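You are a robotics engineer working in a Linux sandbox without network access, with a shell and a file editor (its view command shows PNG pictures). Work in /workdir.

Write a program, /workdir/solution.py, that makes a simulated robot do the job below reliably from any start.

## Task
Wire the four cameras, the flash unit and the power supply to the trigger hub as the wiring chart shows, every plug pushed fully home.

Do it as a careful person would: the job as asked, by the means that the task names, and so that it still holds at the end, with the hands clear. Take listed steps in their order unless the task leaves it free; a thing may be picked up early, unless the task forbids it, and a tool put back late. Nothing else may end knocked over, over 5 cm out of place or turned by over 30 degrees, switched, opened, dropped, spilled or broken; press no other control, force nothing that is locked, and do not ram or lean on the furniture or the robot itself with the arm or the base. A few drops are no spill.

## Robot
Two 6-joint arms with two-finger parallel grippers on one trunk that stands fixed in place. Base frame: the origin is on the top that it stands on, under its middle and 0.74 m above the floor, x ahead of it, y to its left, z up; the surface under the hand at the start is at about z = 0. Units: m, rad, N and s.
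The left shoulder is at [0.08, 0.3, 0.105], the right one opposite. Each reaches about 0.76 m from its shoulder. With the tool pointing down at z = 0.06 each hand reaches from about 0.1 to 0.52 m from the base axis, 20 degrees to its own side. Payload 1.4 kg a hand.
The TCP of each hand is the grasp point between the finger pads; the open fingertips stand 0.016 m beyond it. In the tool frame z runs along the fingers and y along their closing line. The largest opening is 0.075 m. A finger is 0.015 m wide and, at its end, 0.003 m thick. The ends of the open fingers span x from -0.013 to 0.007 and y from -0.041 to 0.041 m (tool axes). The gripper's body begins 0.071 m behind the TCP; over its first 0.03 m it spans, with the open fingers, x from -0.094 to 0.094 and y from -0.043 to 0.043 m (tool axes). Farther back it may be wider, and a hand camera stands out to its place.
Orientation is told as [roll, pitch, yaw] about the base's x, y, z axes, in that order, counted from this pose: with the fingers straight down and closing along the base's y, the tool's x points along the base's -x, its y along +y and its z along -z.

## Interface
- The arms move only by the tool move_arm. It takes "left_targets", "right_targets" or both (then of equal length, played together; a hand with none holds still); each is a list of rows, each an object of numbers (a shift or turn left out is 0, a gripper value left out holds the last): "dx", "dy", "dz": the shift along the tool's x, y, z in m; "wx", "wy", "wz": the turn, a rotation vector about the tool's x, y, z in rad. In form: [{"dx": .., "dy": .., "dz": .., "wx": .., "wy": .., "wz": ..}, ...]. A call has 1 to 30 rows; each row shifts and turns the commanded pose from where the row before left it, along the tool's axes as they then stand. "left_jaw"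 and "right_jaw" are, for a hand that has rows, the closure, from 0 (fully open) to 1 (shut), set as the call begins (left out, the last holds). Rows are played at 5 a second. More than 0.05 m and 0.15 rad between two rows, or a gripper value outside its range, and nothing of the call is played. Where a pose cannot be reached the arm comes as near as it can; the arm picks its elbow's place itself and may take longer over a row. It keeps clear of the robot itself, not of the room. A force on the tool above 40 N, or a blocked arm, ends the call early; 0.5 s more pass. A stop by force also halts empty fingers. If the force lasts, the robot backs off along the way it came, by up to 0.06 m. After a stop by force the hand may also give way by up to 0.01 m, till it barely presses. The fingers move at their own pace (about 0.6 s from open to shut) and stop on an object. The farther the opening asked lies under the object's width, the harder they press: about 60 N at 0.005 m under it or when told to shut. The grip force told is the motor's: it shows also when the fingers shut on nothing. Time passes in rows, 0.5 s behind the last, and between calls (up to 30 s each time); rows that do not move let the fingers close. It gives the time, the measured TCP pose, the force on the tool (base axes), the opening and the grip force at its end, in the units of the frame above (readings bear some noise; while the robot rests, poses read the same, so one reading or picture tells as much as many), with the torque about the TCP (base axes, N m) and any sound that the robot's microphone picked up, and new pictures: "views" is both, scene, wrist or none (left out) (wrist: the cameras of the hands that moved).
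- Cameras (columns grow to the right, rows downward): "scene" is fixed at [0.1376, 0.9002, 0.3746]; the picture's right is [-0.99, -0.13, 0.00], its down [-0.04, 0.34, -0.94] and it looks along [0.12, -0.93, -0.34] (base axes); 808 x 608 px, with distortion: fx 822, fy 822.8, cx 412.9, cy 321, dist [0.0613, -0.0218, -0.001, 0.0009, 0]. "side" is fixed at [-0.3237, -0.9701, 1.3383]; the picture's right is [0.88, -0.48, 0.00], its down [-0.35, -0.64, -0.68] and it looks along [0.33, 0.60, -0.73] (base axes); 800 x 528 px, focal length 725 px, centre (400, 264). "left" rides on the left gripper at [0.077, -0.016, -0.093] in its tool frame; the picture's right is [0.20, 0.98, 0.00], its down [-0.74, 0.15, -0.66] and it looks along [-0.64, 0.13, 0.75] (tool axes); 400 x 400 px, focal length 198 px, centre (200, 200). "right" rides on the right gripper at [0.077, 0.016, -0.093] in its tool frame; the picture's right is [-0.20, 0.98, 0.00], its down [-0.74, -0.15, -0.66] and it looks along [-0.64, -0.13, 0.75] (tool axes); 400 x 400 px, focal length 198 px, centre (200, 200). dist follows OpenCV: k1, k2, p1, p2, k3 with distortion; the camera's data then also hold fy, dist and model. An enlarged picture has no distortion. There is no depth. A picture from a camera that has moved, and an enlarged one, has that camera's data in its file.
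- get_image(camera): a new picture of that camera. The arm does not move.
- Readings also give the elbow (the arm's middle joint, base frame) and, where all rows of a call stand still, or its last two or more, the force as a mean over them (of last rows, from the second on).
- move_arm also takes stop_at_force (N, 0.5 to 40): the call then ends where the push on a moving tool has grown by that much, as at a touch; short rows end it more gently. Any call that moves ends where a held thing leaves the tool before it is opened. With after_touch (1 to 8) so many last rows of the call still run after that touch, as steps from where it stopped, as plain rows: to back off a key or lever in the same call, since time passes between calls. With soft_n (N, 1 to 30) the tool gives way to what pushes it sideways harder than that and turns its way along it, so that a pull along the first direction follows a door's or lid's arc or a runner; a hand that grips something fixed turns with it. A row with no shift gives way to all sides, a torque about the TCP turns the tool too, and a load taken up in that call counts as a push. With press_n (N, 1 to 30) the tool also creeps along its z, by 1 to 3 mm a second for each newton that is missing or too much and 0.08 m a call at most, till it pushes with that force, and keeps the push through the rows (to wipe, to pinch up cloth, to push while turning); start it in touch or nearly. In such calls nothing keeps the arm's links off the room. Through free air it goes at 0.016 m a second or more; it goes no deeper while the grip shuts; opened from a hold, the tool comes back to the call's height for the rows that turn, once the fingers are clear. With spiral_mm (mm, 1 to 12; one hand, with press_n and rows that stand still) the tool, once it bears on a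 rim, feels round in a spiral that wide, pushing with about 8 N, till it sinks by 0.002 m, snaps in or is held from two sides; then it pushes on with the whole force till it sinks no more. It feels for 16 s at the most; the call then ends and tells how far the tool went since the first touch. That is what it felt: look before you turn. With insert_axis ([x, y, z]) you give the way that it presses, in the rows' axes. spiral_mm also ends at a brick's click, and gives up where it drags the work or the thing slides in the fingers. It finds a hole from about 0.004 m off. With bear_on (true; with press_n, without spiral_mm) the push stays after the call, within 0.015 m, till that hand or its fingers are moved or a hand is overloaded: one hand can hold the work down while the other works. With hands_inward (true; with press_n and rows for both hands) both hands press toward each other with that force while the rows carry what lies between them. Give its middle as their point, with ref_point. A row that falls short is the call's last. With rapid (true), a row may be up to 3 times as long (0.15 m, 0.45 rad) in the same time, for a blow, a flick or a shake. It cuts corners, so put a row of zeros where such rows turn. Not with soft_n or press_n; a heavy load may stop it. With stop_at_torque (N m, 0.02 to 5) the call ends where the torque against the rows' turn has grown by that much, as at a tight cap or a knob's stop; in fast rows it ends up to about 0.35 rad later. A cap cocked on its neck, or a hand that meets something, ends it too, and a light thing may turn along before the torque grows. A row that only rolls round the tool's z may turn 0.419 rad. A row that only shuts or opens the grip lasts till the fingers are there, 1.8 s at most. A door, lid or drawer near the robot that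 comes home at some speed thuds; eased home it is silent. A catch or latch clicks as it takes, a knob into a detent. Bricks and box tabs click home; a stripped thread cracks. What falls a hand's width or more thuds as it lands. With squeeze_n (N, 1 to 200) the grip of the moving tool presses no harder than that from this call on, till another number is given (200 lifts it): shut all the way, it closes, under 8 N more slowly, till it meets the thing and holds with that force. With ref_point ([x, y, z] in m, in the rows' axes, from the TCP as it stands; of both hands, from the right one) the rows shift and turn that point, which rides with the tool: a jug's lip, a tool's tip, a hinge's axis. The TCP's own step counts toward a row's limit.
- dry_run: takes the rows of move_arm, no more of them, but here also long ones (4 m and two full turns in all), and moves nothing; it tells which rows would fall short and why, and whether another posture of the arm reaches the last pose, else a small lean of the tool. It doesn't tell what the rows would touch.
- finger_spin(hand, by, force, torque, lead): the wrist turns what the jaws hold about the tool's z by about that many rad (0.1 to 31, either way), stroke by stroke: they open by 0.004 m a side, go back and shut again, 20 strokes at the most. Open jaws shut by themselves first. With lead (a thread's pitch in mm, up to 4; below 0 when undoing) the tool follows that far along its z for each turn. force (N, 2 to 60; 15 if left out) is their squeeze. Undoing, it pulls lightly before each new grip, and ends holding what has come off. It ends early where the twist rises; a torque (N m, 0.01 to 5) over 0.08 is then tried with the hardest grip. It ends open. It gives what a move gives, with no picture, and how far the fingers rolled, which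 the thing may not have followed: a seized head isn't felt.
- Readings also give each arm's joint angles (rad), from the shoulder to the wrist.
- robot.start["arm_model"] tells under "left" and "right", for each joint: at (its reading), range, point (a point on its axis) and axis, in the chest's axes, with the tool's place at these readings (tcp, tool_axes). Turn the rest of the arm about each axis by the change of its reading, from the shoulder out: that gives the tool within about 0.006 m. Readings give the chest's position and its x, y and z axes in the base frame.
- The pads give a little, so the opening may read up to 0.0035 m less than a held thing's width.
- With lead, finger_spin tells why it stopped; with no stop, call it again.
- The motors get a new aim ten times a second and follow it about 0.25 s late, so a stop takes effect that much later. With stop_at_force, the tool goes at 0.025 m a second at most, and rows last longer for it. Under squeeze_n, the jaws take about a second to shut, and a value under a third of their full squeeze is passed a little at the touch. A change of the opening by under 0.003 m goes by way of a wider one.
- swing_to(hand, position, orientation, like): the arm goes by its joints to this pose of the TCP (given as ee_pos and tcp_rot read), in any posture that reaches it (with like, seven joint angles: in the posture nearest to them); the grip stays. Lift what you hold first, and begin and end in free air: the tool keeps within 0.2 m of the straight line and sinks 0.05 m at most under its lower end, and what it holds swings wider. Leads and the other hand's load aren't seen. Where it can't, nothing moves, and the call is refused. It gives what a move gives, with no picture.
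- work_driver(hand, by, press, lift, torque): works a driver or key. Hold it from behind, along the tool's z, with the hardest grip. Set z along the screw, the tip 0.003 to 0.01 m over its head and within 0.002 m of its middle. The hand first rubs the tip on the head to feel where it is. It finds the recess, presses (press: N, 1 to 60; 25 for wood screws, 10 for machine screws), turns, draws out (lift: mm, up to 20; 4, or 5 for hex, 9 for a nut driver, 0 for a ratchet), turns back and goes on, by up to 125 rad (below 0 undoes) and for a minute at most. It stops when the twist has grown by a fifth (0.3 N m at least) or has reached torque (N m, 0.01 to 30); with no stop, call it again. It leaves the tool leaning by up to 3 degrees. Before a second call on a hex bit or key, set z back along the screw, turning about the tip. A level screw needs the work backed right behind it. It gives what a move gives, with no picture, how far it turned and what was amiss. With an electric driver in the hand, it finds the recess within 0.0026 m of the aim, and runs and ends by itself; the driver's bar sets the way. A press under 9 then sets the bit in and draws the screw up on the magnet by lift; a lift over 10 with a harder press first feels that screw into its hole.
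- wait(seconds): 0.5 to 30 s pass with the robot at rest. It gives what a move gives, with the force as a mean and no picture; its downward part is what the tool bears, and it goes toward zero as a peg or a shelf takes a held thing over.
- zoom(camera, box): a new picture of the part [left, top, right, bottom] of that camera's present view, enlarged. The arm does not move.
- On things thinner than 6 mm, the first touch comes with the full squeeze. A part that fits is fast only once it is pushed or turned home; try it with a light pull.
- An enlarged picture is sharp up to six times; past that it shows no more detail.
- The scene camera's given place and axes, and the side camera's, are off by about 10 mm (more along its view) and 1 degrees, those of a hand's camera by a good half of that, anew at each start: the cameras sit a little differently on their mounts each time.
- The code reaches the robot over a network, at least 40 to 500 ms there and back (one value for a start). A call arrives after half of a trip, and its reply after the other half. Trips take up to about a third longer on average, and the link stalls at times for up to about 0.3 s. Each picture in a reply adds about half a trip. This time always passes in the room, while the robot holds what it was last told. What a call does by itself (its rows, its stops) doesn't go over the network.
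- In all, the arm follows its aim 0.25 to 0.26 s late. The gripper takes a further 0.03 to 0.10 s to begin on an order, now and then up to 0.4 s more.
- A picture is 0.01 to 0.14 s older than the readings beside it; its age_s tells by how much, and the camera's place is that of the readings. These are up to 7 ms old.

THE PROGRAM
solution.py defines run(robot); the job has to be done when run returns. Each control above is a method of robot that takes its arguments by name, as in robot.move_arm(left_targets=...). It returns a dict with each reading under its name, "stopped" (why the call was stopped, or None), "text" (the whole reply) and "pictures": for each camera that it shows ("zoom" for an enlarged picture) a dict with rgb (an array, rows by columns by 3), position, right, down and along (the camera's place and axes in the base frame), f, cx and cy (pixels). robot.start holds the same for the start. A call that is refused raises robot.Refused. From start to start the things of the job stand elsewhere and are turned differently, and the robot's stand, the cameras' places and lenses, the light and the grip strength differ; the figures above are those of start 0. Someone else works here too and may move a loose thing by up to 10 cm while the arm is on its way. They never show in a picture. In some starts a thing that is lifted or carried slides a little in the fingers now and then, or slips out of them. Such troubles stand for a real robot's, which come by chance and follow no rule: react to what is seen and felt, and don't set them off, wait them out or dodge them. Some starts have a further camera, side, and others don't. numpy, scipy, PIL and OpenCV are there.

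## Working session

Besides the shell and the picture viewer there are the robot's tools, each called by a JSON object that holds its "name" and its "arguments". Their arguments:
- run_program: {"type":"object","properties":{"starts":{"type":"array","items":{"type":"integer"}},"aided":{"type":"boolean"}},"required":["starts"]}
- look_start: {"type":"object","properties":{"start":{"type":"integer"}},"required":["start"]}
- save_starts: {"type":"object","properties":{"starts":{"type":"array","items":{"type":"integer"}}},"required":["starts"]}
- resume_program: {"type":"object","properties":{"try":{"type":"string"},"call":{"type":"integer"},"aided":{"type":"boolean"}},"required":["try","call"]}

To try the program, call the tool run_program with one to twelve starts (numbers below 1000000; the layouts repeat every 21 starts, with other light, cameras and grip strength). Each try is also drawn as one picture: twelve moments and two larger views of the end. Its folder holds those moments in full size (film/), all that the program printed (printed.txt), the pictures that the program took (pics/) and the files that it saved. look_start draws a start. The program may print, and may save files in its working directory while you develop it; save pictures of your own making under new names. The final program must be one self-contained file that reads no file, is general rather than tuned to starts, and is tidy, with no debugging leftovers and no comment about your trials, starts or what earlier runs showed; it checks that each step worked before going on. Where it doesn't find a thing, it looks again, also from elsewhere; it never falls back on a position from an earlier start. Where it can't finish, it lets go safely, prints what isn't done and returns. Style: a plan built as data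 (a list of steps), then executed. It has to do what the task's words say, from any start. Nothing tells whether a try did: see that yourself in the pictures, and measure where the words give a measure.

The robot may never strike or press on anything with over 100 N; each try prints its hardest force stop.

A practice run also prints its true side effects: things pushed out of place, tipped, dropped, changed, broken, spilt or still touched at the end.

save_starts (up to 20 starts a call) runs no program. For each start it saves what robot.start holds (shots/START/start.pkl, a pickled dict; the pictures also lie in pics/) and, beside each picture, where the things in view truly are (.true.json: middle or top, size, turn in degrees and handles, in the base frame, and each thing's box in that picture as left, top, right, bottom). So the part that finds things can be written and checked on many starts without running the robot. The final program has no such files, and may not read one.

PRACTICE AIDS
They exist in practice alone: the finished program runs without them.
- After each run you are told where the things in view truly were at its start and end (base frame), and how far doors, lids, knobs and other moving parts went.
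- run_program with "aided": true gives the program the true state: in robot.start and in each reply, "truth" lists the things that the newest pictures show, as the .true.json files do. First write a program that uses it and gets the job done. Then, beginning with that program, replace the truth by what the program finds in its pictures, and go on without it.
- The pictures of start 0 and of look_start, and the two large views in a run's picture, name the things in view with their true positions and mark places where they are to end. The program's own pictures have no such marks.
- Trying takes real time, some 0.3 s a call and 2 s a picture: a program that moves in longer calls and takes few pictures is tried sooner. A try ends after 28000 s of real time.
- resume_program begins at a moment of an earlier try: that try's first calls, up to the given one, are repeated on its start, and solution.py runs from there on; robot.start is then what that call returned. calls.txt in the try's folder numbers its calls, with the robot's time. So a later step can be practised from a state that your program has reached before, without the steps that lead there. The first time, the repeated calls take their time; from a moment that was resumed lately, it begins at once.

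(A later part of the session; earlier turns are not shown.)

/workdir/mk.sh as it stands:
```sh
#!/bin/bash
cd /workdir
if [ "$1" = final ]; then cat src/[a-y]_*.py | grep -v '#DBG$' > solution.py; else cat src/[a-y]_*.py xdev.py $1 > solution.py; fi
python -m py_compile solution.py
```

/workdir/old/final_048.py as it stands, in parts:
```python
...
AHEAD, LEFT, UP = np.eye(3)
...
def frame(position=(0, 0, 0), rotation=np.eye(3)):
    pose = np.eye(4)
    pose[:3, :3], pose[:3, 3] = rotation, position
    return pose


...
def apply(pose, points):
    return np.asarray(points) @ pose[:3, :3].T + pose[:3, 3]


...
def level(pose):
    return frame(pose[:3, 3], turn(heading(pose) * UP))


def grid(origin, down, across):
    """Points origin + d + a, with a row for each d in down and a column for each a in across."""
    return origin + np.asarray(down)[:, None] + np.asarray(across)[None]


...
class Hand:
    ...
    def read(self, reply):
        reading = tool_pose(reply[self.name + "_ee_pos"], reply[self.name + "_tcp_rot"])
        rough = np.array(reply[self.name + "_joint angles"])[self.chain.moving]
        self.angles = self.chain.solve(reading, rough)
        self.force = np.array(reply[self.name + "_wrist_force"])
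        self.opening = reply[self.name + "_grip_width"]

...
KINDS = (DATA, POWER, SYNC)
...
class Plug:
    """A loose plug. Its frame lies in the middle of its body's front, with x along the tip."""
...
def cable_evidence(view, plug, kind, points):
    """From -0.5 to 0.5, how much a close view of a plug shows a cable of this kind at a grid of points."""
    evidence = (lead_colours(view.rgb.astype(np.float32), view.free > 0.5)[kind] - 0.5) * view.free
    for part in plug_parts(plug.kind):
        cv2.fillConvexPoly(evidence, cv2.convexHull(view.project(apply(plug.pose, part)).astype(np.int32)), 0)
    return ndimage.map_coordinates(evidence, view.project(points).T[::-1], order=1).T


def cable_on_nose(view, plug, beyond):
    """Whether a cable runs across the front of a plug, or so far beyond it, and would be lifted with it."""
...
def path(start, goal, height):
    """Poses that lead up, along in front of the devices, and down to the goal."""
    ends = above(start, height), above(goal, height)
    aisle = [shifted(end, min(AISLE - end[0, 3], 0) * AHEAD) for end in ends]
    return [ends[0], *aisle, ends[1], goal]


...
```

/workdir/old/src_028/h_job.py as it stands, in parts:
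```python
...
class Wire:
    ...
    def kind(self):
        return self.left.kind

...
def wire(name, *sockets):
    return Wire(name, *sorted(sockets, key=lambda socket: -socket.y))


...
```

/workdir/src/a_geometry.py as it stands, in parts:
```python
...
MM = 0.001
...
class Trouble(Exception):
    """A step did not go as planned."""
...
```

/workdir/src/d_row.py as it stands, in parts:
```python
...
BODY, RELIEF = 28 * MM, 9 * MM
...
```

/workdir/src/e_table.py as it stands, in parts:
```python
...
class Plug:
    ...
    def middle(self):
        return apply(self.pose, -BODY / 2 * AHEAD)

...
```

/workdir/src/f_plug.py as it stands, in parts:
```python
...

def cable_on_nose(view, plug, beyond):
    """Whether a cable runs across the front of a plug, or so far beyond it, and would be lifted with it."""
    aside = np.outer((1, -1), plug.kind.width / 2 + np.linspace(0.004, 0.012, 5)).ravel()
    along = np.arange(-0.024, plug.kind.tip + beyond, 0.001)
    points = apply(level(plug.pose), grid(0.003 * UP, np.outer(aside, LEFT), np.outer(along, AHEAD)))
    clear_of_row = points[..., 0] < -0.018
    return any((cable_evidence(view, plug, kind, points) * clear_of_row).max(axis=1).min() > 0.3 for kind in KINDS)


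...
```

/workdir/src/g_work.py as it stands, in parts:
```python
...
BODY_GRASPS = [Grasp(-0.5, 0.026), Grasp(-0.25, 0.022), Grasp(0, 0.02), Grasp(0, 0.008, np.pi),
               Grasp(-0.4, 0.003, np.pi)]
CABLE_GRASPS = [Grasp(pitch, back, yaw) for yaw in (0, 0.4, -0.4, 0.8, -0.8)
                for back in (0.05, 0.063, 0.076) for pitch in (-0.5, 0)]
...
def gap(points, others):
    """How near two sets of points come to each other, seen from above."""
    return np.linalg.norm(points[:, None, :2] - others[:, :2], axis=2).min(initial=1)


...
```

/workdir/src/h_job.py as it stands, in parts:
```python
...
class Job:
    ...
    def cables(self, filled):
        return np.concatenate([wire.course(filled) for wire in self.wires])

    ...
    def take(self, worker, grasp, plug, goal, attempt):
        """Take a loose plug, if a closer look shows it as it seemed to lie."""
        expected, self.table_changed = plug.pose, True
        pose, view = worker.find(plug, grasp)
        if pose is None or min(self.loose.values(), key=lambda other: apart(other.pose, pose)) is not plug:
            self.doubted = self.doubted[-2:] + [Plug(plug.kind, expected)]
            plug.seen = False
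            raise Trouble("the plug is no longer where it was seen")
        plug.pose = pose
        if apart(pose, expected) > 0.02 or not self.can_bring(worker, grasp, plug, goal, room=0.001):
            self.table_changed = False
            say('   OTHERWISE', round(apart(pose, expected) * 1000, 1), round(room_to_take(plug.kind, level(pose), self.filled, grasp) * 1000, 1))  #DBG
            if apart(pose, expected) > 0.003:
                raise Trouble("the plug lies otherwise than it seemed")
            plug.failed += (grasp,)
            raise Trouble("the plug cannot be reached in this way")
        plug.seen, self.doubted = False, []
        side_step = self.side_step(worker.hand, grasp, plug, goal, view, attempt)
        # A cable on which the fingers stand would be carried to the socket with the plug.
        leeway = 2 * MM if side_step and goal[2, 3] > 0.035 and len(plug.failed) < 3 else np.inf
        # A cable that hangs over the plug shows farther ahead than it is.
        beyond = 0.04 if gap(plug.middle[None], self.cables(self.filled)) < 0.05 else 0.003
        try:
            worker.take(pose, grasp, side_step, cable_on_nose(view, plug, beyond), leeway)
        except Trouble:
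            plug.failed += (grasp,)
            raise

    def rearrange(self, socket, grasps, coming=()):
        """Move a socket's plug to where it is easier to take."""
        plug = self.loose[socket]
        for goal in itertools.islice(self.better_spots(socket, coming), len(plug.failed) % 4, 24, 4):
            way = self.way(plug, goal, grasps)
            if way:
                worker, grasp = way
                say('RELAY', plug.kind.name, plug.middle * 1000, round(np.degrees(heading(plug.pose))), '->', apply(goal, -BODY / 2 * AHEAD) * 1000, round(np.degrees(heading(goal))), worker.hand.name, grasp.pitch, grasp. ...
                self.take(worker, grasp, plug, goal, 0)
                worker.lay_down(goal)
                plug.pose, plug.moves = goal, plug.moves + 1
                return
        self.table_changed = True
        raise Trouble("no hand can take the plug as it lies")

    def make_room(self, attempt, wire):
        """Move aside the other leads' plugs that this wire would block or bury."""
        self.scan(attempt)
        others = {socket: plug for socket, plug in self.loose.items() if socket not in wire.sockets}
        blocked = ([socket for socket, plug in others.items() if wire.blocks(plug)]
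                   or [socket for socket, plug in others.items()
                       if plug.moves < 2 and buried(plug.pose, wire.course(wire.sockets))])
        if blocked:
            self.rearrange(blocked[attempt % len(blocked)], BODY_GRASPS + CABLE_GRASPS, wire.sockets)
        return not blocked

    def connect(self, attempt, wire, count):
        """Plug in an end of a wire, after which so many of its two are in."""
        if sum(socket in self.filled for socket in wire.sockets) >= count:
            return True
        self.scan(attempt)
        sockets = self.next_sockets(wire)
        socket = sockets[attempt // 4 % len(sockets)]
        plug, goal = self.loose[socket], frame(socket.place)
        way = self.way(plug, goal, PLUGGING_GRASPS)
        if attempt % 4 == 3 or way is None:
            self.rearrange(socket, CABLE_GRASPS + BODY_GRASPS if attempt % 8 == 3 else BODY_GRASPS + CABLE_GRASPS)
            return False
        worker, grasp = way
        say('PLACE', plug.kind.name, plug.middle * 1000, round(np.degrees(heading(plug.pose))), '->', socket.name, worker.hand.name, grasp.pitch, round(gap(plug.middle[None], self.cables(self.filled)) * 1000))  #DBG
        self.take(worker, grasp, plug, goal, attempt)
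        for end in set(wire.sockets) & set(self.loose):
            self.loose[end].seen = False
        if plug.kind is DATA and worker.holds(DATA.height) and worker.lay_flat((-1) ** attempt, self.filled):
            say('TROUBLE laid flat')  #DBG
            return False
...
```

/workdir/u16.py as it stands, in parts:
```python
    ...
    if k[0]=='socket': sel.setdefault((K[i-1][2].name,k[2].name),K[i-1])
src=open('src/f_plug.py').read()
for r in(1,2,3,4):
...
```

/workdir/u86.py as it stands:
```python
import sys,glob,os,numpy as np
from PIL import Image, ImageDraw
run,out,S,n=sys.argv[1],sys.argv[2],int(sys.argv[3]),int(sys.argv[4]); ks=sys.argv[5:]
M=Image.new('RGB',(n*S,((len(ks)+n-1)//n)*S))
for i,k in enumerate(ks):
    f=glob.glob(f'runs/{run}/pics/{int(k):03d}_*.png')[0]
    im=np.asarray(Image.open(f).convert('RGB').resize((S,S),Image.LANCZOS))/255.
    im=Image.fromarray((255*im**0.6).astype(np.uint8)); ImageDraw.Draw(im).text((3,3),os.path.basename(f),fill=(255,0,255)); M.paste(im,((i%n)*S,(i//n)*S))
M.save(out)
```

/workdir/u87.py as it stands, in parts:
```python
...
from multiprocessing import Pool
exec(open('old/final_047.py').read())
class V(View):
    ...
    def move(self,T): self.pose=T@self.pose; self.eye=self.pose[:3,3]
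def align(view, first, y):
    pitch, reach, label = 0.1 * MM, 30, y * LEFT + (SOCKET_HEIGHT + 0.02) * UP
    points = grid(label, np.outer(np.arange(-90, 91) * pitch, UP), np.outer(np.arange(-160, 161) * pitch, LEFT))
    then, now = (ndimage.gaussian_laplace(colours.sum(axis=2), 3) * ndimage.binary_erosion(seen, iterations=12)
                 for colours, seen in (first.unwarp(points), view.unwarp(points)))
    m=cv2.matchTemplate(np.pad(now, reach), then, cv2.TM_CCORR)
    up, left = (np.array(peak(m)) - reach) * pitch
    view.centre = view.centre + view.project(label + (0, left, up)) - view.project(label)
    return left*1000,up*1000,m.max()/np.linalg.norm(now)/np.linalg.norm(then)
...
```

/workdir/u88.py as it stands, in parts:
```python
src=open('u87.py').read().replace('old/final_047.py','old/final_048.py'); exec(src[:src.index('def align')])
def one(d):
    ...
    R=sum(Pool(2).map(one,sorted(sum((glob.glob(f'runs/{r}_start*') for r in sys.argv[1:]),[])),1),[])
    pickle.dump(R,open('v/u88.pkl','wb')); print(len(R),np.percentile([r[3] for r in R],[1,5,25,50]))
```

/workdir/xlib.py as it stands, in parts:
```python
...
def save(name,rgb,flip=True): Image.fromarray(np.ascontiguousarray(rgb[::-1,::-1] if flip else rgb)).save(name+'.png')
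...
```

```bash
cd /workdir && cat src/g_work.py
```

```text
# ---------------------------------------------------------------- handling a plug

TRAVEL_HEIGHT, CARRY_HEIGHT, AISLE = 0.11, 0.085, -0.05
HOVER = 0.07 * UP  # from a grasp to where the hand looks at the plug
LIFT = 0.012 * UP  # enough to pass over the plugs on the table
FINGER_ROOM = 10 * MM  # by how much the fingers open wider than a plug
EMPTY = 0.3 * MM  # shut fingers read less than this with nothing between them
LIGHT_PUSH, LAST_PUSH = 4, 18  # N
FLEX = 0.28 * MM  # what the arm yields for each newton of push, unseen by its readings
SEARCH = [(0, 0), (0, 0), (0, -1.5), (0, 1.5), (1.5, 0), (-1.5, 0), (0, 0), (1.6, 1.6), (-1.6, -1.6),
          (-1.6, 1.6), (1.6, -1.6), (0, 3), (0, -3), (3, 0), (-3, 0)]  # mm left and up
SLIDES = [(0, 0, 0), (5, 0, 0), (-5, 0, 0), (0, -4, 0), (0, 4, -0.2), (0, 2, -0.3),
          (0, -4, 0.2)]  # how a plug may move in the fingers: mm ahead, mm up and its tilt
ASKEW = [(out, tilt, yaw) for out, tilt in ((1, 0), (5, 0), (5, -0.2), (7, -0.35), (8, -0.5), (8, -0.65))
         for yaw in (-0.3, -0.15, 0, 0.15, 0.3)]  # how a plug may hang in its socket: mm out, its tilt and its turn
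FIXTURES = [((0, ROW_ENDS[0], -1), (0.09, ROW_ENDS[1], 0.085)),  # the devices
            ((-0.009, ROW_ENDS[0], -1), (0.09, ROW_ENDS[1], 0.045)),  # a margin for fingers that reach the table
            ((-0.002, ROW_ENDS[0], -1), (0.09, FLASH.y + 0.035, 0.13)),  # the flash unit
            ((CHART_DEPTH - 0.03, -0.26, -1), (0.3, 0.26, 0.4))]  # the chart
PLUGGED_SIZES = np.array([(37, 9, 7), (60, 4, 7)]) * MM  # length, half width and half height: plug, stiff end of cable


@dataclass(frozen=True)
class Grasp:
    """A way to hold a plug. The fingers lean forward, which keeps them off the devices."""
    pitch: float
    back: float  # how far behind the body's front the fingers' near corners take hold
    yaw: float = 0.0

    def tool(self, kind):
        """The tool's frame in the plug's."""
        corner = (-self.back, 0, -kind.height / 2 + 1.2 * MM)
        return tool_pose(corner, (0, self.pitch, self.yaw)) @ frame(-FINGERTIP)


PLUGGING_GRASPS = [Grasp(-0.5, 0.026), Grasp(-0.6, 0.026)]
BODY_GRASPS = [Grasp(-0.5, 0.026), Grasp(-0.25, 0.022), Grasp(0, 0.02), Grasp(0, 0.008, np.pi),
               Grasp(-0.4, 0.003, np.pi)]
CABLE_GRASPS = [Grasp(pitch, back, yaw) for yaw in (0, 0.4, -0.4, 0.8, -0.8)
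                for back in (0.05, 0.063, 0.076) for pitch in (-0.5, 0)]
CABLE_GRASPS += [Grasp(-0.5, 0.09, yaw) for yaw in (0, 0.4, -0.4)]


def clearance(tool, opening, filled):
    """How far the gripper stays from the devices, the plugs that are in and the start of their cables."""
    fingers = np.linspace(*finger_sections(opening)[:, :, 1::2], 9)
    fingers = np.linspace(fingers[:, :, 0], fingers[:, :, 1], 5)
    fingers = np.linspace(fingers[:, :, :-1], fingers[:, :, 1:], 7).reshape(-1, 3)
    roots = [(-0.084, FINGERTIP[1] + y, -0.049) for y in np.linspace(-1, 1, 9) * (opening / 2 + 0.023)]
    body = list(itertools.product(np.linspace(-0.094, 0.094, 9), np.linspace(-0.043, 0.043, 5), [-0.071]))
    points = apply(tool, np.r_[fingers, roots, body])
    boxes = FIXTURES + [(socket.place - size, socket.place + size * (0, 1, 1))
                        for socket in filled for size in PLUGGED_SIZES]
    return min(np.maximum(low - points, points - high).max(axis=1).min() for low, high in boxes)


def room_to_take(kind, pose, filled, grasp=PLUGGING_GRASPS[0]):
    return clearance(pose @ grasp.tool(kind), kind.width + FINGER_ROOM, filled)


def gap(points, others):
    """How near two sets of points come to each other, seen from above."""
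    return np.linalg.norm(points[:, None, :2] - others[:, :2], axis=2).min(initial=1)


def side_steps(tool, reach, cables, margin, goal):
    """Shifts back and across from a grasp, the best first, at which fingers and plug miss the hanging cables.

    reach is how far the plug stands out ahead of the fingers. There are none if no cable is near.
    """
    ahead, corner = np.cross(tool[:3, 1], UP), apply(tool, FINGERTIP)
    spine = corner + np.outer(np.linspace(0, reach, 12), ahead)
    if gap(spine, cables) > margin + 0.012:
        return []
    # Fingers that slide in from behind would shove a cable that crosses there against the plug.
    crossed_behind = gap(corner - np.outer(np.linspace(0.008, 0.035, 10), ahead), cables) < 0.004
    onward = unit(goal[:3, 3] - tool[:3, 3])

    def cost(step):
        back, across = step
        return (0.1 * np.linalg.norm(back) + 0.2 * np.linalg.norm(across) - 0.1 * across @ onward
                - min(gap(spine + back + across, cables), margin))

    return sorted(itertools.product(np.outer([0] if crossed_behind else np.arange(0, 0.065, 0.005), -ahead),
                                    np.outer(np.linspace(-0.021, 0.021, 15), tool[:3, 1])), key=cost)


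def above(pose, height):
    return shifted(pose, max(height - pose[2, 3], 0) * UP)


def path(start, goal, height):
    """Poses that lead up, along in front of the devices, and down to the goal."""
    ends = above(start, height), above(goal, height)
    aisle = [shifted(end, min(AISLE - end[0, 3], 0) * AHEAD) for end in ends]
    return [ends[0], *aisle, ends[1], goal]


@dataclass
class Seat:
    """How a plug and the hand stood when the plug had been pushed home."""
    worker: object
    tool: np.ndarray
    plug: np.ndarray
    fit: float = 0.0  # how well the plug showed there; 0 as long as it has only been felt
    view: View = None  # the picture in which it showed

    def matches(self, pose, fit):
        """Whether a plug that is seen at this pose is still home."""
        depth, (shift, *_, tilt, swing) = pose[0, 3], np.abs(difference(pose, self.plug))
        if self.fit and (shift > 0.4 * MM or swing > 0.035 or depth < -1.3 * MM):
            return False
        return depth > -2.5 * MM and max(abs(heading(pose)), tilt) < 0.044 and fit > max(0.7 * self.fit, 0.45)


class Worker:
    """A hand that takes plugs from the table and pushes them home."""

    def __init__(self, hand):
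        self.hand = hand
        self.kind = None
        self.held = None  # the held plug's frame in the tool's
        self.depth = 0.0  # the x at which this hand has felt the devices' faces

    def look(self, pose, half=42):
        """An enlarged picture of a plug's surroundings."""
        return mask_fingers(self.hand.close_up(apply(pose, -BODY / 2 * AHEAD), half), self.hand.opening)

    def hover(self, kind, tool):
        """Go, ready to close on a plug, to above this pose."""
        self.kind = kind
        self.hand.settle(*path(self.hand.pose, shifted(tool, HOVER), TRAVEL_HEIGHT), opening=kind.width + FINGER_ROOM)

    # ------------------------------------------------------------ taking

    def find(self, plug, grasp):
        """Look from close above for a loose plug. Gives its pose, or None, and the view."""
        self.hover(plug.kind, level(plug.pose) @ grasp.tool(plug.kind))
        view = self.look(plug.pose, 45)
        return find_plug(view, plug), view

    def part_cables(self, pose, tool, back, across):
        """Come down clear of the hanging cables and push them off the plug, first sideways and then ahead."""
        hand, width = self.hand, self.kind.width + FINGER_ROOM
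        top = apply(pose, plug_parts(self.kind)[0])[:, 2].max()
        back = unit(back) * max(np.linalg.norm(back) - 0.02, 0)  # the fingers are shorter than a plug
        over = shifted(tool, back + (top + 0.003 - apply(tool, FINGERTIP)[2]) * UP)
        hand.grip(0)
        hand.glide(shifted(tool, HOVER + back + across), shifted(over, across), over, step=0.01)
        say('   parted', np.linalg.norm(back) * 1000, across * 1000, (hand.pose[:3, 3] - over[:3, 3]) * 1000, hand.force)  #DBG
        if back.any():
            hand.grip(width + 0.006)
            hand.move(shifted(tool, back + 0.005 * UP), shifted(tool, 0.005 * UP), step=0.008)
        hand.grip(width)

    def take(self, pose, grasp, side_step, crossed, leeway):
        """Close the fingers on the plug below the hand and lift it, by way of a side step if there is one.

        leeway is by how much the fingers may be stopped above their place.
        """
        hand, tool = self.hand, grasp.tool(self.kind)

        def resting(pose):
            """The level pose that is as high as the plug where the fingers hold it."""
            rise = np.clip(-0.02 * pose[2, 0], self.kind.height / 2 - 0.0015 - pose[2, 3], 0.005)
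            return shifted(level(pose), rise * UP)

        if side_step:
            self.part_cables(pose, resting(pose) @ tool, *side_step)
        beyond = np.zeros(3)
        for _ in range(3):
            goal = resting(pose) @ tool
            hand.glide(shifted(goal, beyond), step=0.02)
            beyond = np.clip(beyond + 0.8 * (goal - hand.pose)[:3, 3], -0.005, 0.005)
            view = self.look(pose)
            seen, fit = fit_plug([view], self.kind, pose, (0.002, 0.002, 0.0015, 0.1, 0.04, 0.06))
            pose = seen if fit > 0.3 else pose
            off = (inverse(resting(pose)) @ hand.pose @ inverse(tool))[:3, 3]
            say('   down', off * 1000, 'z', round(pose[2, 3] * 1000, 1), round(fit, 2), hand.force, beyond * 1000); keep('down', view, self.kind, seen)  #DBG
            if np.linalg.norm(off * (1, 0.6, 1)) < 0.0025:
                break
        else:
            if np.any(np.abs(off) > (0.008, 0.008, 0.0055)) or off[2] > leeway:
                raise Trouble("something is in the fingers' way")
        self.held = inverse(tool) @ frame(-off * (1, 0, 1))
        hand.grip(0)
        say('   closed', round(hand.opening * 1000, 1), hand.force)  #DBG
        if hand.opening > self.kind.width + 0.5 * MM:
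            self.take_higher()
        if not EMPTY < hand.opening < self.kind.width + 0.5 * MM:
            raise Trouble("the fingers did not get hold of the plug alone")
        self.lift(resting(pose), side_step, crossed)

    def lift(self, pose, side_step, crossed):
        """Lift the held plug from a pose. One that is crossed by a cable is first drawn out from under it."""
        back, across = side_step or np.zeros((2, 3))
        drawn, shifts = -0.035 * pose[:3, 0], [LIFT]
        tool = pose @ inverse(self.held)
        if crossed and np.linalg.norm(back) < 0.03 and self.hand.can_reach([shifted(tool, drawn + 0.2 * LIFT)]):
            back, shifts = drawn, [drawn + 0.2 * LIFT, drawn + LIFT]
            say('   DRAWN', bool(side_step))  #DBG
        if side_step:
            shifts += [back + LIFT, back + across + LIFT + min(AISLE - self.tip[0] - back[0], 0) * AHEAD]
        self.hand.move(*(shifted(tool, shift) for shift in shifts), step=0.01)

    def take_higher(self):
        """Close the fingers again, over a cable that lies beside the plug."""
        hand = self.hand
        plug = hand.pose @ self.held
        hand.grip(hand.opening + 0.006)
        hand.glide(shifted(hand.pose, 0.005 * UP))
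        self.held = inverse(hand.pose) @ plug
        hand.grip(0)
        say('   closed higher', round(hand.opening * 1000, 1), hand.force)  #DBG

    def holds(self, width):
        return abs(self.hand.opening - width + 1.2 * MM) < 1.3 * MM

    def slide(self, view=None):
        """By how much a view shows the plug to have moved in the fingers."""
        view = view or self.look(self.hand.pose @ self.held)
        fits = [fit_plug([view], self.kind, view.tool @ self.held @ nudge([x * MM, 0, z * MM, 0, tilt, 0]),
                         (0.002, 0.0004, 0.002, 0.015, 0.05, 0.01)) for x, z, tilt in SLIDES]
        pose, _ = max(fits, key=lambda option: option[1] + 0.1 * (option is fits[0]))
        say('   held', show(inverse(view.tool @ self.held) @ pose), [round(f[1], 2) for f in fits]); keep('held', view, self.kind, pose)  #DBG
        return inverse(view.tool @ self.held) @ pose

    def measure_held(self, view=None):
        """Find out how the plug sits in the fingers."""
        def size(slide):
            return np.linalg.norm(slide[:3, 3]) + 0.015 * np.linalg.norm(turn_vector(slide))

        if not self.holds(self.kind.width):
            raise Trouble("the fingers do not hold the plug by its sides")
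        slide, higher = self.slide(view), shifted(self.hand.pose, 0.015 * UP)
        if size(slide) > 0.0022 and self.hand.route([higher]):  # edges behind the plug may have misled the fit
            self.hand.move(higher, step=0.01)
            slide = min(slide, self.slide(), key=size)
            say('   SECOND look', show(slide))  #DBG
        self.held = self.held @ slide

    def carry(self, pose):
        """Bring the held plug to a pose."""
        self.hand.move(*path(self.hand.pose, pose @ inverse(self.held), CARRY_HEIGHT), step=0.025)

    def lay_down(self, pose):
        """Bring the lifted plug to a pose on the table near by."""
        goal = shifted(pose, 0.002 * UP) @ inverse(self.held)
        self.hand.move(shifted(goal, LIFT), goal, step=0.012)

    def put_back(self, lifted):
        """Take the plug, if it is still held, back down to where the hand had just lifted it."""
        if self.hand.opening > EMPTY:
            way = path(self.hand.pose, lifted, CARRY_HEIGHT) if self.hand.pose[2, 3] > 0.035 else []
            self.hand.move(*way, shifted(lifted, -0.8 * LIFT), step=0.025)

    def lay_flat(self, first_side, filled):
        """Tip a lifted plug that stood on its narrow side so far that it falls flat when it is let go."""
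        plug = self.hand.pose @ self.held
        for side in (first_side, -first_side):
            goals = [shifted(plug, height * UP) @ frame(rotation=turn(roll * side * AHEAD)) @ inverse(self.held)
                     for height, roll in ((0.013, 0), (0.013, 0.8), (0, 0.8))]
            if clearance(goals[-1], 0.03, filled) > 0.002 and self.hand.can_reach(goals):
                self.hand.move(*goals, step=0.012)
                return True
        return False

    def let_go(self):
        """Open the fingers a little and draw them back."""
        hand, self.held = self.hand, None
        hand.grip(min(hand.opening + FINGER_ROOM, 0.035))
        hand.move(shifted(hand.pose, -0.03 * hand.pose[:3, 2]), step=0.02)

    # ------------------------------------------------------------ plugging in

    def tool_at(self, tip):
        """The tool's pose at which the held plug points straight at the row with its tip there."""
        return frame(tip - self.kind.tip * AHEAD) @ inverse(self.held)

    @property
    def tip(self):
        return apply(self.hand.pose @ self.held, self.kind.tip * AHEAD)

    def check_hold(self, socket, view=None):
        self.measure_held(view)
        if clearance(frame(socket.place) @ inverse(self.held), self.hand.opening, ()) < 0.0005:
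            raise Trouble("the plug sits too deep in the fingers")

    def sight(self, socket):
        """Look at a socket over the held plug. Gives the eye's place and the ray, 1 long in x."""
        hand, place = self.hand, socket.place + self.depth * AHEAD
        eye = (inverse(self.held) @ hand.chain.mount)[:3, 3] - self.kind.tip * AHEAD
        over = np.array([-0.010 - self.kind.tip, 0, 0.015]) - eye
        hand.settle(self.tool_at(place - eye - over * (0.012 - eye[0]) / over[0]), step=0.02, laden=True)
        view = self.look(hand.pose @ self.held @ frame(0.01 * AHEAD), 36)
        self.check_hold(socket, view)
        pitch = 0.1 * MM
        steps = np.arange(-140, 141) * pitch
        points = grid(socket.place, np.outer(steps, UP), np.outer(steps, LEFT))
        likeness, _ = socket_likeness(view, points, socket.kind, pitch)
        best = peak(likeness * np.exp(-np.sum((points - socket.place) ** 2, axis=2) / 0.009 ** 2))
        say('   socket', (points[best] - socket.place) * 1000, round(float(likeness[best]), 2)); keep('socket', view, socket, points[best])  #DBG
        ray = (points[best] if likeness[best] > 0.3 else socket.place) - view.eye
        return view.eye, ray / ray[0]

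    def line_up(self, tip):
        for _ in range(3):
            self.hand.settle(self.tool_at(tip), step=0.005, laden=True)
            say('   line up', (self.tip - tip) * 1000)  #DBG
            if np.linalg.norm((self.tip - tip)[1:]) < 1.0 * MM:
                break

    def press(self, aim, force):
        """Give the plug a short push, from an aim at which it just touches. Tells how deep its tip then is."""
        newton = self.hand.lean(AHEAD, apply(self.held, self.kind.tip * AHEAD))
        rise = np.linspace(LIGHT_PUSH, force, int((force - LIGHT_PUSH) / 3) + 2)
        self.hand.play([aim + push * newton for push in (*rise, *rise[::-1])])
        say('     F', force, self.tip * 1000, self.hand.force, self.hand.snapped)  #DBG
        return self.tip[0] - LIGHT_PUSH * FLEX

    def push(self, place):
        """Push the plug at this place of the face. Tells whether it snapped in."""
        hand, point = self.hand, apply(self.held, self.kind.tip * AHEAD)
        self.line_up(place - 0.005 * AHEAD)
        newton = hand.lean(AHEAD, point)
        way = hand.plan([self.tool_at(place + 0.0015 * AHEAD)], step=0.0013)
        hand.snapped = False
        hand.play(hand.shiver(way + [way[-1] + push * newton for push in np.linspace(0.5, 2.5, 5)], point))
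        say('   touch', (self.tip - place) * 1000, hand.force, hand.snapped)  #DBG
        touched = self.press(way[-1], LIGHT_PUSH + 1)
        if self.press(way[-1], 13) < touched + 1.2 * MM and not hand.snapped:
            self.depth = touched
        else:
            with contextlib.suppress(Trouble):  # a hard push may be ended as a blocked arm
                for force in (18, 22, 26, 28, 30):
                    if not hand.snapped:
                        self.press(way[-1], force)
        if hand.snapped:
            return True
        for pull in (0, 4, 8, 14, 20):
            hand.ramp(way[0] - pull * newton)
            if self.tip[0] < self.depth - 0.001:
                break
        return False

    def push_home(self):
        """Push a plug on until it goes no deeper, since it snaps in a little before it is home."""
        hand = self.hand
        hand.ramp(hand.angles)
        for _ in range(3):
            before = self.tip[0]
            with contextlib.suppress(Trouble):  # a hard push may be ended as a blocked arm
                self.press(hand.aim, LAST_PUSH)
            hand.ramp(hand.angles)
            say('   deeper', round((self.tip[0] - before) * 1000, 2))  #DBG
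            if self.tip[0] < before + 0.5 * MM:
                break

    def plug_in(self, socket):
        """Carry the held plug to its socket and push it home."""
        self.check_hold(socket)
        self.carry(frame(socket.place - (self.kind.tip + 0.03) * AHEAD))
        self.check_hold(socket)
        for number, (left, up) in enumerate(SEARCH):
            if number % 3 == 0:
                eye, ray = self.sight(socket)
            say('  try', number, left, up, 'depth', round(self.depth * 1000, 1))  #DBG
            if self.push(eye + ray * (self.depth - eye[0]) + (0, left * MM, up * MM)):
                self.push_home()
                say('  HOME', socket.name, 'after', number + 1)  #DBG
                return Seat(self, self.hand.pose, self.hand.pose @ self.held)
        raise Trouble(f"the plug did not go into {socket.name}")

    # ------------------------------------------------------------ checking

    def see_seat(self, kind, seat):
        """The pose of a plug in its socket, and how well that fits."""
        self.hover(kind, seat.tool)
        view, loose = self.look(seat.plug, 36), 0.0003 if seat.fit else 0.002
        if seat.fit:
            align(view, seat.view, seat.plug[:3, 3])
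        else:
            seat.view = view
        pose, fit = fit_plug([view], kind, seat.plug, (0.002, 0.002, loose, 0.03, 0.05, 0.06))
        if fit < 0.8 or not seat.matches(pose, fit):
            say('   first seat', show(inverse(seat.plug) @ pose), round(fit, 2))  #DBG
            guesses = [seat.plug @ nudge([0, 0, 0, 0, tilt, yaw]) @ frame(-out * MM * AHEAD)
                       for out, tilt, yaw in ASKEW]
            other = max((fit_plug([view], kind, guess, (0.002, 0.001, 0.001, 0.05, 0.1, 0.08)) for guess in guesses),
                        key=lambda option: option[1])
            pose, fit = other if other[1] > fit + 0.08 else (pose, fit)
        say('   seat', seat.plug[:3, 3] * 1000, show(inverse(seat.plug) @ pose), round(seat.fit, 2), round(fit, 2)); keep('seat', view, kind, pose)  #DBG
        return pose, fit

    def press_again(self, seat, pose):
        """Straighten the plug below the hand, which is seen at this pose, and push it home.

        One that only dangles by its tip is laid on the table instead. Tells whether the plug is in.
        """
        hand, moved, pinch = self.hand, difference(pose, seat.plug), frame(-0.02 * AHEAD)
        self.held, hand.snapped = inverse(seat.tool) @ seat.plug, False
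        turned = turn(np.clip(moved[3:], (0, -0.15, -0.4), (0, 0.05, 0.4))) @ seat.plug[:3, :3]
        tool = frame((pose @ pinch)[:3, 3], turned) @ inverse(self.held @ pinch)
        hand.settle(shifted(tool, 0.03 * UP), tool, step=0.02)
        hand.grip(0)
        say('   regrip', moved[:3] * 1000, np.degrees(moved[3:]), round(hand.opening * 1000, 1))  #DBG
        if not self.holds(self.kind.width):
            return False
        if moved[4] < -0.25:
            down = (0.012 - apply(tool, FINGERTIP)[2]) * UP
            hand.move(shifted(tool, -0.03 * AHEAD), shifted(tool, down - 0.045 * AHEAD), step=0.012)
            say('   TAKEN down')  #DBG
            return False
        hand.move(shifted(seat.tool, min(moved[0], 0) * AHEAD), step=0.002)
        aim = hand.angles_at(seat.tool)
        with contextlib.suppress(Trouble):  # a hard push may be ended as a blocked arm
            for force in (12, 19, 24, 29):
                self.press(aim, force)
                if hand.snapped or (force >= 19 and hand.pose[0, 3] > seat.tool[0, 3] - 1 * MM):
                    break
        hand.ramp(hand.angles)
        say('   PRESSED again', (hand.pose[:3, 3] - seat.tool[:3, 3]) * 1000, hand.snapped)  #DBG
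        if hand.snapped:
            self.push_home()
        elif hand.pose[0, 3] < seat.tool[0, 3] - 2 * MM:
            raise Trouble("the plug did not go home again")
        return True
```

```bash
cd /workdir && cat src/e_table.py; nproc; ls runs | tail -30; cat runs/048_start5004/printed.txt; python u86.py 048_start5004 v/a.png 600 2 192 227
```

```text
# ---------------------------------------------------------------- the leads on the table

ROW_ENDS = (-0.331, 0.336)  # the y between which the devices stand
CABLE_LENGTH = 0.34


@dataclass(eq=False)
class Plug:
    """A loose plug. Its frame lies in the middle of its body's front, with x along the tip."""
    kind: Kind
    pose: np.ndarray
    score: float = 0.0
    seen: bool = True  # whether pose is where it was last seen, rather than a guess
    failed: tuple = ()  # the grasps that did not get hold of it
    moves: int = 0  # how often it has been laid elsewhere

    @property
    def middle(self):
        return apply(self.pose, -BODY / 2 * AHEAD)

    @property
    def tail(self):
        return apply(self.pose, -(BODY + RELIEF) * AHEAD)


def plug_pose(middle, angle):
    return frame(middle, turn(angle * UP)) @ frame(BODY / 2 * AHEAD)


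def ramp_up(values, low, high):
    return np.clip((values - low) / (high - low), 0, 1)


def lead_colours(colours, seen):
    """For each kind, how much each pixel has its lead's colour rather than the table's."""
    red, green, blue = np.moveaxis(np.log(colours + 8), -1, 0)
    warmth, redness = red - blue, red - green
    wood = seen & (warmth > 0.3) & (warmth < 1.4) & (redness > 0.05) & (redness < 0.5)
    if wood.sum() < 200:
        return {kind: np.zeros_like(red) for kind in KINDS}
    orange = 0.6 * redness + 0.4 * warmth
    clipped = ramp_up(colours[..., 0], 245, 254)  # there is more red than such a pixel tells
    warmth, light = warmth / np.median(warmth[wood]), red - np.median(red[wood])
    return {DATA: ramp_up(warmth, 0.88, 0.5) * ramp_up(light, -0.15, -0.35),
            SYNC: ramp_up(warmth, 0.65, 0.35) * ramp_up(light, -0.35, -0.2),
            POWER: ramp_up(orange - np.median(orange[wood]) + 0.07 * clipped, 0.14, 0.29)}


def behind_devices(points, eye):
    """Whether the devices hide these points of the table from an eye in front of them."""
    part = eye[0] / np.minimum(eye[0] - points[..., 0], -1e-6)
    crossing = eye[1] + part * (points[..., 1] - eye[1])
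    low, high = np.minimum(crossing, points[..., 1]), np.maximum(crossing, points[..., 1])
    return (points[..., 0] > -0.001) & (high > ROW_ENDS[0]) & (low < ROW_ENDS[1])


def plug_zones(kind, angle, pitch):
    """Averaging weights for a plug that points this way: its body, its cable and what is round it."""
    steps = np.arange(-int(0.034 / pitch), int(0.034 / pitch) + 1) * pitch
    y, x = np.meshgrid(steps, steps)
    along = (x * np.cos(angle) + y * np.sin(angle)) / MM
    aside = np.abs(y * np.cos(angle) - x * np.sin(angle)) / MM
    half, tip = kind.width / 2 / MM, kind.tip / MM
    core, flanks, cable, sides, neck, ahead = (zone / zone.sum() for zone in (
        (np.abs(along) < 13) & (aside < 3),
        (np.abs(along) < 13) & (aside > 3) & (aside < half - 0.5),
        (along > -32) & (along < -16) & (aside < 1.8),
        (np.abs(along) < 13) & (aside > half + 2.5) & (aside < half + 6),
        (along > -28) & (along < -18) & (aside > 5.5) & (aside < 9),
        (along > 16 + tip) & (along < 24 + tip) & (aside < 4)))
    return np.array([0.2 * core + 0.8 * flanks, cable, 0.45 * sides + 0.35 * neck + 0.2 * ahead], np.float32)


class TableMap:
    """Where the leads' colours lie on the table, put together from views.

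    colour comes from the best view of each place. lying is that part of it on which the
    other views agree, so that it leaves out what hangs in the air.
    """

    def __init__(self, views, low, high, pitch=1.25 * MM, height=0.005):
        self.low, self.pitch = np.array(low), pitch
        xs, ys = (np.arange(a, b, pitch) for a, b in zip(low, high))
        self.points = grid(height * UP, np.outer(xs, AHEAD), np.outer(ys, LEFT))
        weights, shares = [], []
        for view in views:
            colours, seen = view.unwarp(self.points)
            seen &= ~behind_devices(self.points, view.eye)
            sight = view.eye - self.points
            weights.append(seen * view.focal / 1000 * sight[..., 2] ** 2 / np.sum(sight ** 2, -1) ** 1.5)
            shares.append(lead_colours(colours, seen))
        weights = np.array(weights)
        total, good = np.sum(weights ** 6, axis=0) + 1e-9, weights > 0.3 * weights.max(axis=0)
        self.seen, self.colour, self.lying = total > 1e-5, {}, {}
        for kind in KINDS:
            layers = np.array([share[kind] for share in shares])
            self.colour[kind] = (self.seen * np.sum(weights ** 6 * layers, axis=0) / total).astype(np.float32)
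            agreed = np.where(good, ndimage.maximum_filter(layers, (1, 3, 3)), 1).min(axis=0)
            self.lying[kind] = np.minimum(self.colour[kind], agreed).astype(np.float32)

    def at(self, image, points):
        cells = (points[..., :2] - self.low) / self.pitch
        return ndimage.map_coordinates(image, np.moveaxis(cells, -1, 0), order=1)

    def plugs(self, kind, least=0.4, hints=()):
        """Everything that looks like a plug of this kind, the best first.

        hints are plugs, each with a factor for how much more likely one is to lie just so.
        """
        angles = np.linspace(-np.pi, np.pi, 72, endpoint=False)
        zones = np.array([plug_zones(kind, angle, self.pitch) for angle in angles])
        size = zones.shape[-1]
        filled = ndimage.uniform_filter(self.colour[kind], round(0.006 / self.pitch)) > 0.75

        def means(image, zone):
            windows = sliding_window_view(np.pad(image, size // 2), (size, size))[filled]
            return windows.reshape(-1, size ** 2) @ zones[:, zone].reshape(-1, size ** 2).T

        body = means(0.6 * self.colour[kind] + 0.4 * self.lying[kind], 0)
        around = means(0.3 * self.colour[kind] + 0.7 * self.lying[kind], 2)
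        scores = body * (0.7 + 0.3 * means(self.colour[kind], 1) - around)
        scores *= 0.9 + 0.1 * np.cos(angles)  # in doubt, a plug points to the devices
        points, found = self.points[filled], []
        for plug, factor in hints:
            scores[np.ix_(np.linalg.norm(points - plug.middle, axis=1) < 0.015,
                          np.abs(wrap(angles - heading(plug.pose))) < 0.5)] *= factor
        best = scores.max(axis=1)
        while best.max(initial=0) > least:
            i = best.argmax()
            pose = plug_pose([*points[i, :2], kind.height / 2], angles[scores[i].argmax()])
            found.append(Plug(kind, pose, float(best[i])))
            local = np.abs(apply(inverse(pose), points) + BODY / 2 * AHEAD)
            best[(local[:, 0] < 0.026) & (local[:, 1] < 0.011)] = 0
        return found

    def follow(self, plug, others):
        """Follow a plug's cable. Gives, for each of the other plugs, the cost of reaching it and the way there."""
        step, bends = 0.005, np.array([0, -0.1, 0.1, -0.22, 0.22, -0.38, 0.38])
        cable = ndimage.maximum_filter(cv2.GaussianBlur(self.colour[plug.kind], (0, 0), 0.6), 2)
        cable = np.where(self.seen, np.minimum(cable / 0.7, 1), 0.6)
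        trails = (plug.tail[:2] + np.outer([-0.002, 0, 0.002], plug.pose[:2, 1]))[:, None]
        angles, costs = np.full(3, heading(plug.pose) + np.pi), np.zeros(3)
        arrivals = [(np.inf, None)] * len(others)
        for length in np.arange(step, CABLE_LENGTH + 0.05, step):
            angles = (angles[:, None] + bends).ravel()
            places = np.repeat(trails[:, -1], len(bends), 0) + step * np.c_[np.cos(angles), np.sin(angles)]
            costs = (costs[:, None] + 4 * bends ** 2).ravel() + 1 - self.at(cable, places)
            order = np.argsort(costs)
            cells = np.round(np.c_[places / 0.002, angles / 0.2]).astype(int)[order] @ (1, 1000, 10 ** 6)
            best = order[np.sort(np.unique(cells, return_index=True)[1])[:300]]
            places, angles, costs = places[best], angles[best], costs[best]
            trails = np.concatenate([trails[best // len(bends)], places[:, None]], axis=1)
            for k, other in enumerate(others):
                totals = (costs + np.sum((places - other.tail[:2]) ** 2, axis=1) / 0.005 ** 2
                          + wrap(angles - heading(other.pose)) ** 2 / 0.4 ** 2 + ((length - CABLE_LENGTH) / 0.015) ** 2)
                if totals.min() < arrivals[k][0]:
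                    arrivals[k] = totals.min(), trails[totals.argmin()]
        return arrivals


2
044_start3004
044_start3005
044_start3006
044_start3007
044_start3008
046_start3001
047_start3001
047_start3007
047_start4000
047_start4001
047_start4002
047_start4003
047_start4004
047_start4005
047_start4006
047_start4007
047_start4008
047_start4009
048_start5000
048_start5001
048_start5002
048_start5003
048_start5004
048_start5005
048_start5006
048_start5007
048_start5008
048_start5009
048_start5010
048_start5011
plug in one end of the lead of the yellow camera: something is in the fingers' way
plug in one end of the lead of the blue camera: the plug is no longer where it was seen
plug in one end of the lead of the blue camera: the fingers did not get hold of the plug alone
plug in one end of the lead of the blue camera: the plug lies otherwise than it seemed
plug in one end of the lead of the blue camera: the fingers did not get hold of the plug alone
plug in one end of the lead of the blue camera: the plug lies otherwise than it seemed
plug in one end of the lead of the blue camera: no hand can take the plug as it lies
plug in the other end of the lead of the blue camera: no hand can take the plug as it lies
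plug in the other end of the lead of the blue camera: the plug lies otherwise than it seemed
plug in the other end of the lead of the blue camera: no hand can take the plug as it lies
plug in the other end of the lead of the blue camera: no hand can take the plug as it lies
plug in the other end of the lead of the blue camera: no hand can take the plug as it lies
plug in the other end of the lead of the blue camera: no hand can take the plug as it lies
plug in the other end of the lead of the blue camera: no hand can take the plug as it lies
plug in the other end of the lead of the blue camera: no hand can take the plug as it lies
plug in the other end of the lead of the blue camera: the plug lies otherwise than it seemed
plug in the other end of the lead of the blue camera: no hand can take the plug as it lies
plug in the other end of the lead of the blue camera: no hand can take the plug as it lies
plug in the other end of the lead of the blue camera: no hand can take the plug as it lies
plug in the other end of the lead of the blue camera: no hand can take the plug as it lies
plug in the other end of the lead of the blue camera: no hand can take the plug as it lies
plug in the other end of the lead of the blue camera: no hand can take the plug as it lies
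plug in the other end of the lead of the blue camera: no hand can take the plug as it lies
Not done: plug in the other end of the lead of the blue camera; plug in one end of the lead of the yellow camera; plug in the other end of the lead of the yellow camera; plug in one end of the lead of the flash unit; plug in the other end of the lead of the flash unit; plug in one end of the lead of the red camera; plug in the other end of the lead of the red camera; plug in one end of the lead of the power supply; plug in the other end of the lead of the power supply; make sure that every plug is still home
```

View /workdir/v/a.png

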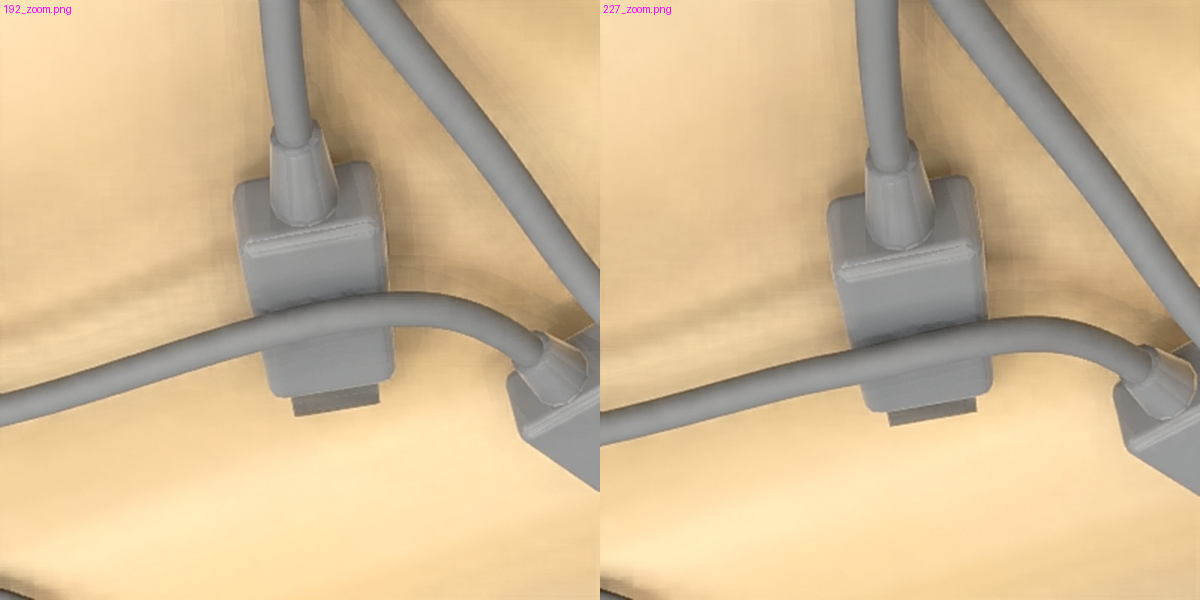

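```bash
cd /workdir && cat > u89.py <<'EOF'
src=open('u87.py').read().replace('old/final_047.py','old/final_048.py'); exec(src[:src.index('def align')])
from PIL import ImageDraw
R=pickle.load(open('v/u88.pkl','rb'))
K={k.name:k for k in KINDS}
def across(view,plug,a,b,z):
    aside = np.outer((1, -1), plug.kind.width / 2 + np.linspace(0.004, 0.012, 5)).ravel()
    along = np.arange(a,b, 0.001)
    points = apply(level(plug.pose), grid(z * UP, np.outer(aside, LEFT), np.outer(along, AHEAD)))
    clear_of_row = points[..., 0] < -0.018
    return max((cable_evidence(view, plug, kind, points) * clear_of_row).max(axis=1).min() for kind in KINDS)
out=[]
for f,k,p,fit in R:
    v=V(f); v.move(frame((-0.435,0,0))); pl=Plug(K[k],p)
    out.append((f,across(v,pl,-0.030,-0.003,0.007),cable_on_nose(v,pl,0.003),fit))
pickle.dump(out,open('v/u89.pkl','wb'))
pos=[o for o in out if o[1]>0.3]
print(len(out),len(pos),sum(o[2] for o in out))
S=200;n=8
M=Image.new('RGB',(n*S,((len(pos)+n-1)//n)*S))
for i,o in enumerate(pos):
    im=np.asarray(Image.open(o[0]).convert('RGB').resize((S,S),Image.LANCZOS))/255.
    im=Image.fromarray((255*im**0.6).astype(np.uint8)); ImageDraw.Draw(im).text((3,3),o[0][5:8]+' '+o[0][14:18]+' '+os.path.basename(o[0])[:4]+' %.2f %d'%(o[1],o[2]),fill=(255,0,255)); M.paste(im,((i%n)*S,(i//n)*S))
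M.save('v/a.png')
EOF
python u89.py
```

```text
493 3 5
```

View /workdir/v/a.png

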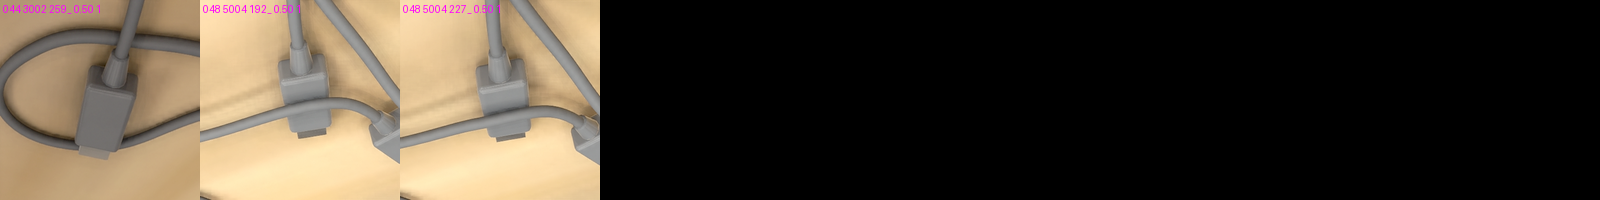

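```bash
cd /workdir && python - <<'EOF'
import re
def sub(f,a,b):
    s=open(f).read(); assert s.count(a)==1,(f,a,s.count(a)); open(f,'w').write(s.replace(a,b))
sub('src/f_plug.py','''def cable_on_nose(view, plug, beyond):
    """Whether a cable runs across the front of a plug, or so far beyond it, and would be lifted with it."""
    aside = np.outer((1, -1), plug.kind.width / 2 + np.linspace(0.004, 0.012, 5)).ravel()
    along = np.arange(-0.024, plug.kind.tip + beyond, 0.001)
    points = apply(level(plug.pose), grid(0.003 * UP, np.outer(aside, LEFT), np.outer(along, AHEAD)))
''','''def cable_across(view, plug, start, end, height):
    """Whether a cable runs across a plug's axis between two places on it, at about this height over it."""
    aside = np.outer((1, -1), plug.kind.width / 2 + np.linspace(0.004, 0.012, 5)).ravel()
    along = np.arange(start, end, 0.001)
    points = apply(level(plug.pose), grid(height * UP, np.outer(aside, LEFT), np.outer(along, AHEAD)))
''')
sub('src/e_table.py','''    moves: int = 0  # how often it has been laid elsewhere
''','''    moves: int = 0  # how often it has been laid elsewhere
    pinned: bool = False  # whether a cable has been seen to lie across its body
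''')
sub('src/h_job.py','''        plug.seen, self.doubted = False, []
        side_step = self.side_step(worker.hand, grasp, plug, goal, view, attempt)
        # A cable on which the fingers stand would be carried to the socket with the plug.
        leeway = 2 * MM if side_step and goal[2, 3] > 0.035 and len(plug.failed) < 3 else np.inf
        # A cable that hangs over the plug shows farther ahead than it is.
        beyond = 0.04 if gap(plug.middle[None], self.cables(self.filled)) < 0.05 else 0.003
        try:
            worker.take(pose, grasp, side_step, cable_on_nose(view, plug, beyond), leeway)
''','''        overhung = gap(plug.middle[None], self.cables(self.filled)) < 0.05
        if (grasp.back < BODY and plug.moves < 3 and not (plug.pinned or overhung)
                and cable_across(view, plug, -BODY, -0.003, 0.007)):
            plug.pinned, self.table_changed = True, False
            raise Trouble("a cable lies across the plug")
        plug.seen, self.doubted = False, []
        side_step = self.side_step(worker.hand, grasp, plug, goal, view, attempt)
        # A cable that hangs over the plug shows farther ahead than it is.
        crossed = cable_across(view, plug, -0.024, plug.kind.tip + (0.04 if overhung else 0.003), 0.003)
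        # A cable on which the fingers stand would be carried to the socket with the plug.
        leeway = 2 * MM if (side_step or crossed) and goal[2, 3] > 0.035 and len(plug.failed) < 3 else np.inf
        try:
            worker.take(pose, grasp, side_step, crossed, leeway)
''')
sub('src/h_job.py','''    def rearrange(self, socket, grasps, coming=()):
        """Move a socket's plug to where it is easier to take."""
        plug = self.loose[socket]
''','''    def rearrange(self, socket, coming=(), by_cable=False):
        """Move a socket's plug to where it is easier to take. One that is pinned is drawn out by its cable."""
        plug = self.loose[socket]
        grasps = CABLE_GRASPS + BODY_GRASPS if by_cable or plug.pinned else BODY_GRASPS + CABLE_GRASPS
''')
sub('src/h_job.py','''                plug.pose, plug.moves = goal, plug.moves + 1
''','''                plug.pose, plug.moves, plug.pinned = goal, plug.moves + 1, False
''')
sub('src/h_job.py','''blocked[attempt % len(blocked)], BODY_GRASPS + CABLE_GRASPS, wire.sockets)''','''blocked[attempt % len(blocked)], coming=wire.sockets)''')
sub('src/h_job.py','''        if attempt % 4 == 3 or way is None:
            self.rearrange(socket, CABLE_GRASPS + BODY_GRASPS if attempt % 8 == 3 else BODY_GRASPS + CABLE_GRASPS)
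''','''        if attempt % 4 == 3 or way is None or (plug.pinned and attempt < 10):
            self.rearrange(socket, by_cable=attempt % 8 == 3)
''')
EOF
./mk.sh && cat xdev.py && cat sm.sh
```

```text
import pickle,time,traceback,zlib
_f=open('dbg.txt','w'); _k=open('keep.pkl','wb'); _t0=time.time()
np.set_printoptions(precision=1,suppress=True,linewidth=200)
def say(*a): print(*a,file=_f,flush=True)
def show(P): return f'{P[:3,3]*1000} {np.degrees(turn_vector(P))}'
def _plain(o):
    if isinstance(o,View): return dict(T='View',rgb=o.rgb,focal=o.focal,centre=o.centre,angles=o.angles,tool=o.tool,pose=o.pose,eye=o.eye,free=np.packbits(o.free>0.99),chain=dict(o.chain.__dict__))
    if isinstance(o,Kind): return dict(T='Kind',name=o.name)
    if isinstance(o,Socket): return dict(T='Socket',name=o.name)
    if isinstance(o,Plug): return dict(T='Plug',kind=o.kind.name,pose=o.pose,score=o.score)
    if isinstance(o,TableMap): return None
    if isinstance(o,(list,tuple)): return [_plain(x) for x in o]
    return o
_n=[0]
def keep(tag,*a):
    pickle.dump((tag,_plain(a)),_k); _k.flush(); say(f'      [{_n[0]} {tag} t={time.time()-_t0:.0f}]') if tag in('table','lost') else None; _n[0]+=1
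_run=run
def run(robot):
    say('Refused' , hasattr(robot,'Refused'))
    try: _run(robot)
    except Exception: say(traceback.format_exc())
    say('END',round(time.time()-_t0),'cpu',round(time.process_time()))
#!/bin/bash
# sm.sh RUN [START]
for d in runs/$1_start${2:-*}; do echo "== $d"; grep -E "^order|^PLACE|HOME|TROUBLE|Error|Trouble|END|stopped|RELAY|NOT" $d/dbg.txt | cut -c1-${W:-150} | uniq -c | sed 's/^ *1 //' | awk '/HOME/{printf " -> %s\n",$NF; o=0; next} {if(o)printf "\n"; printf "%s",$0; o=1} END{print ""}'; done
```

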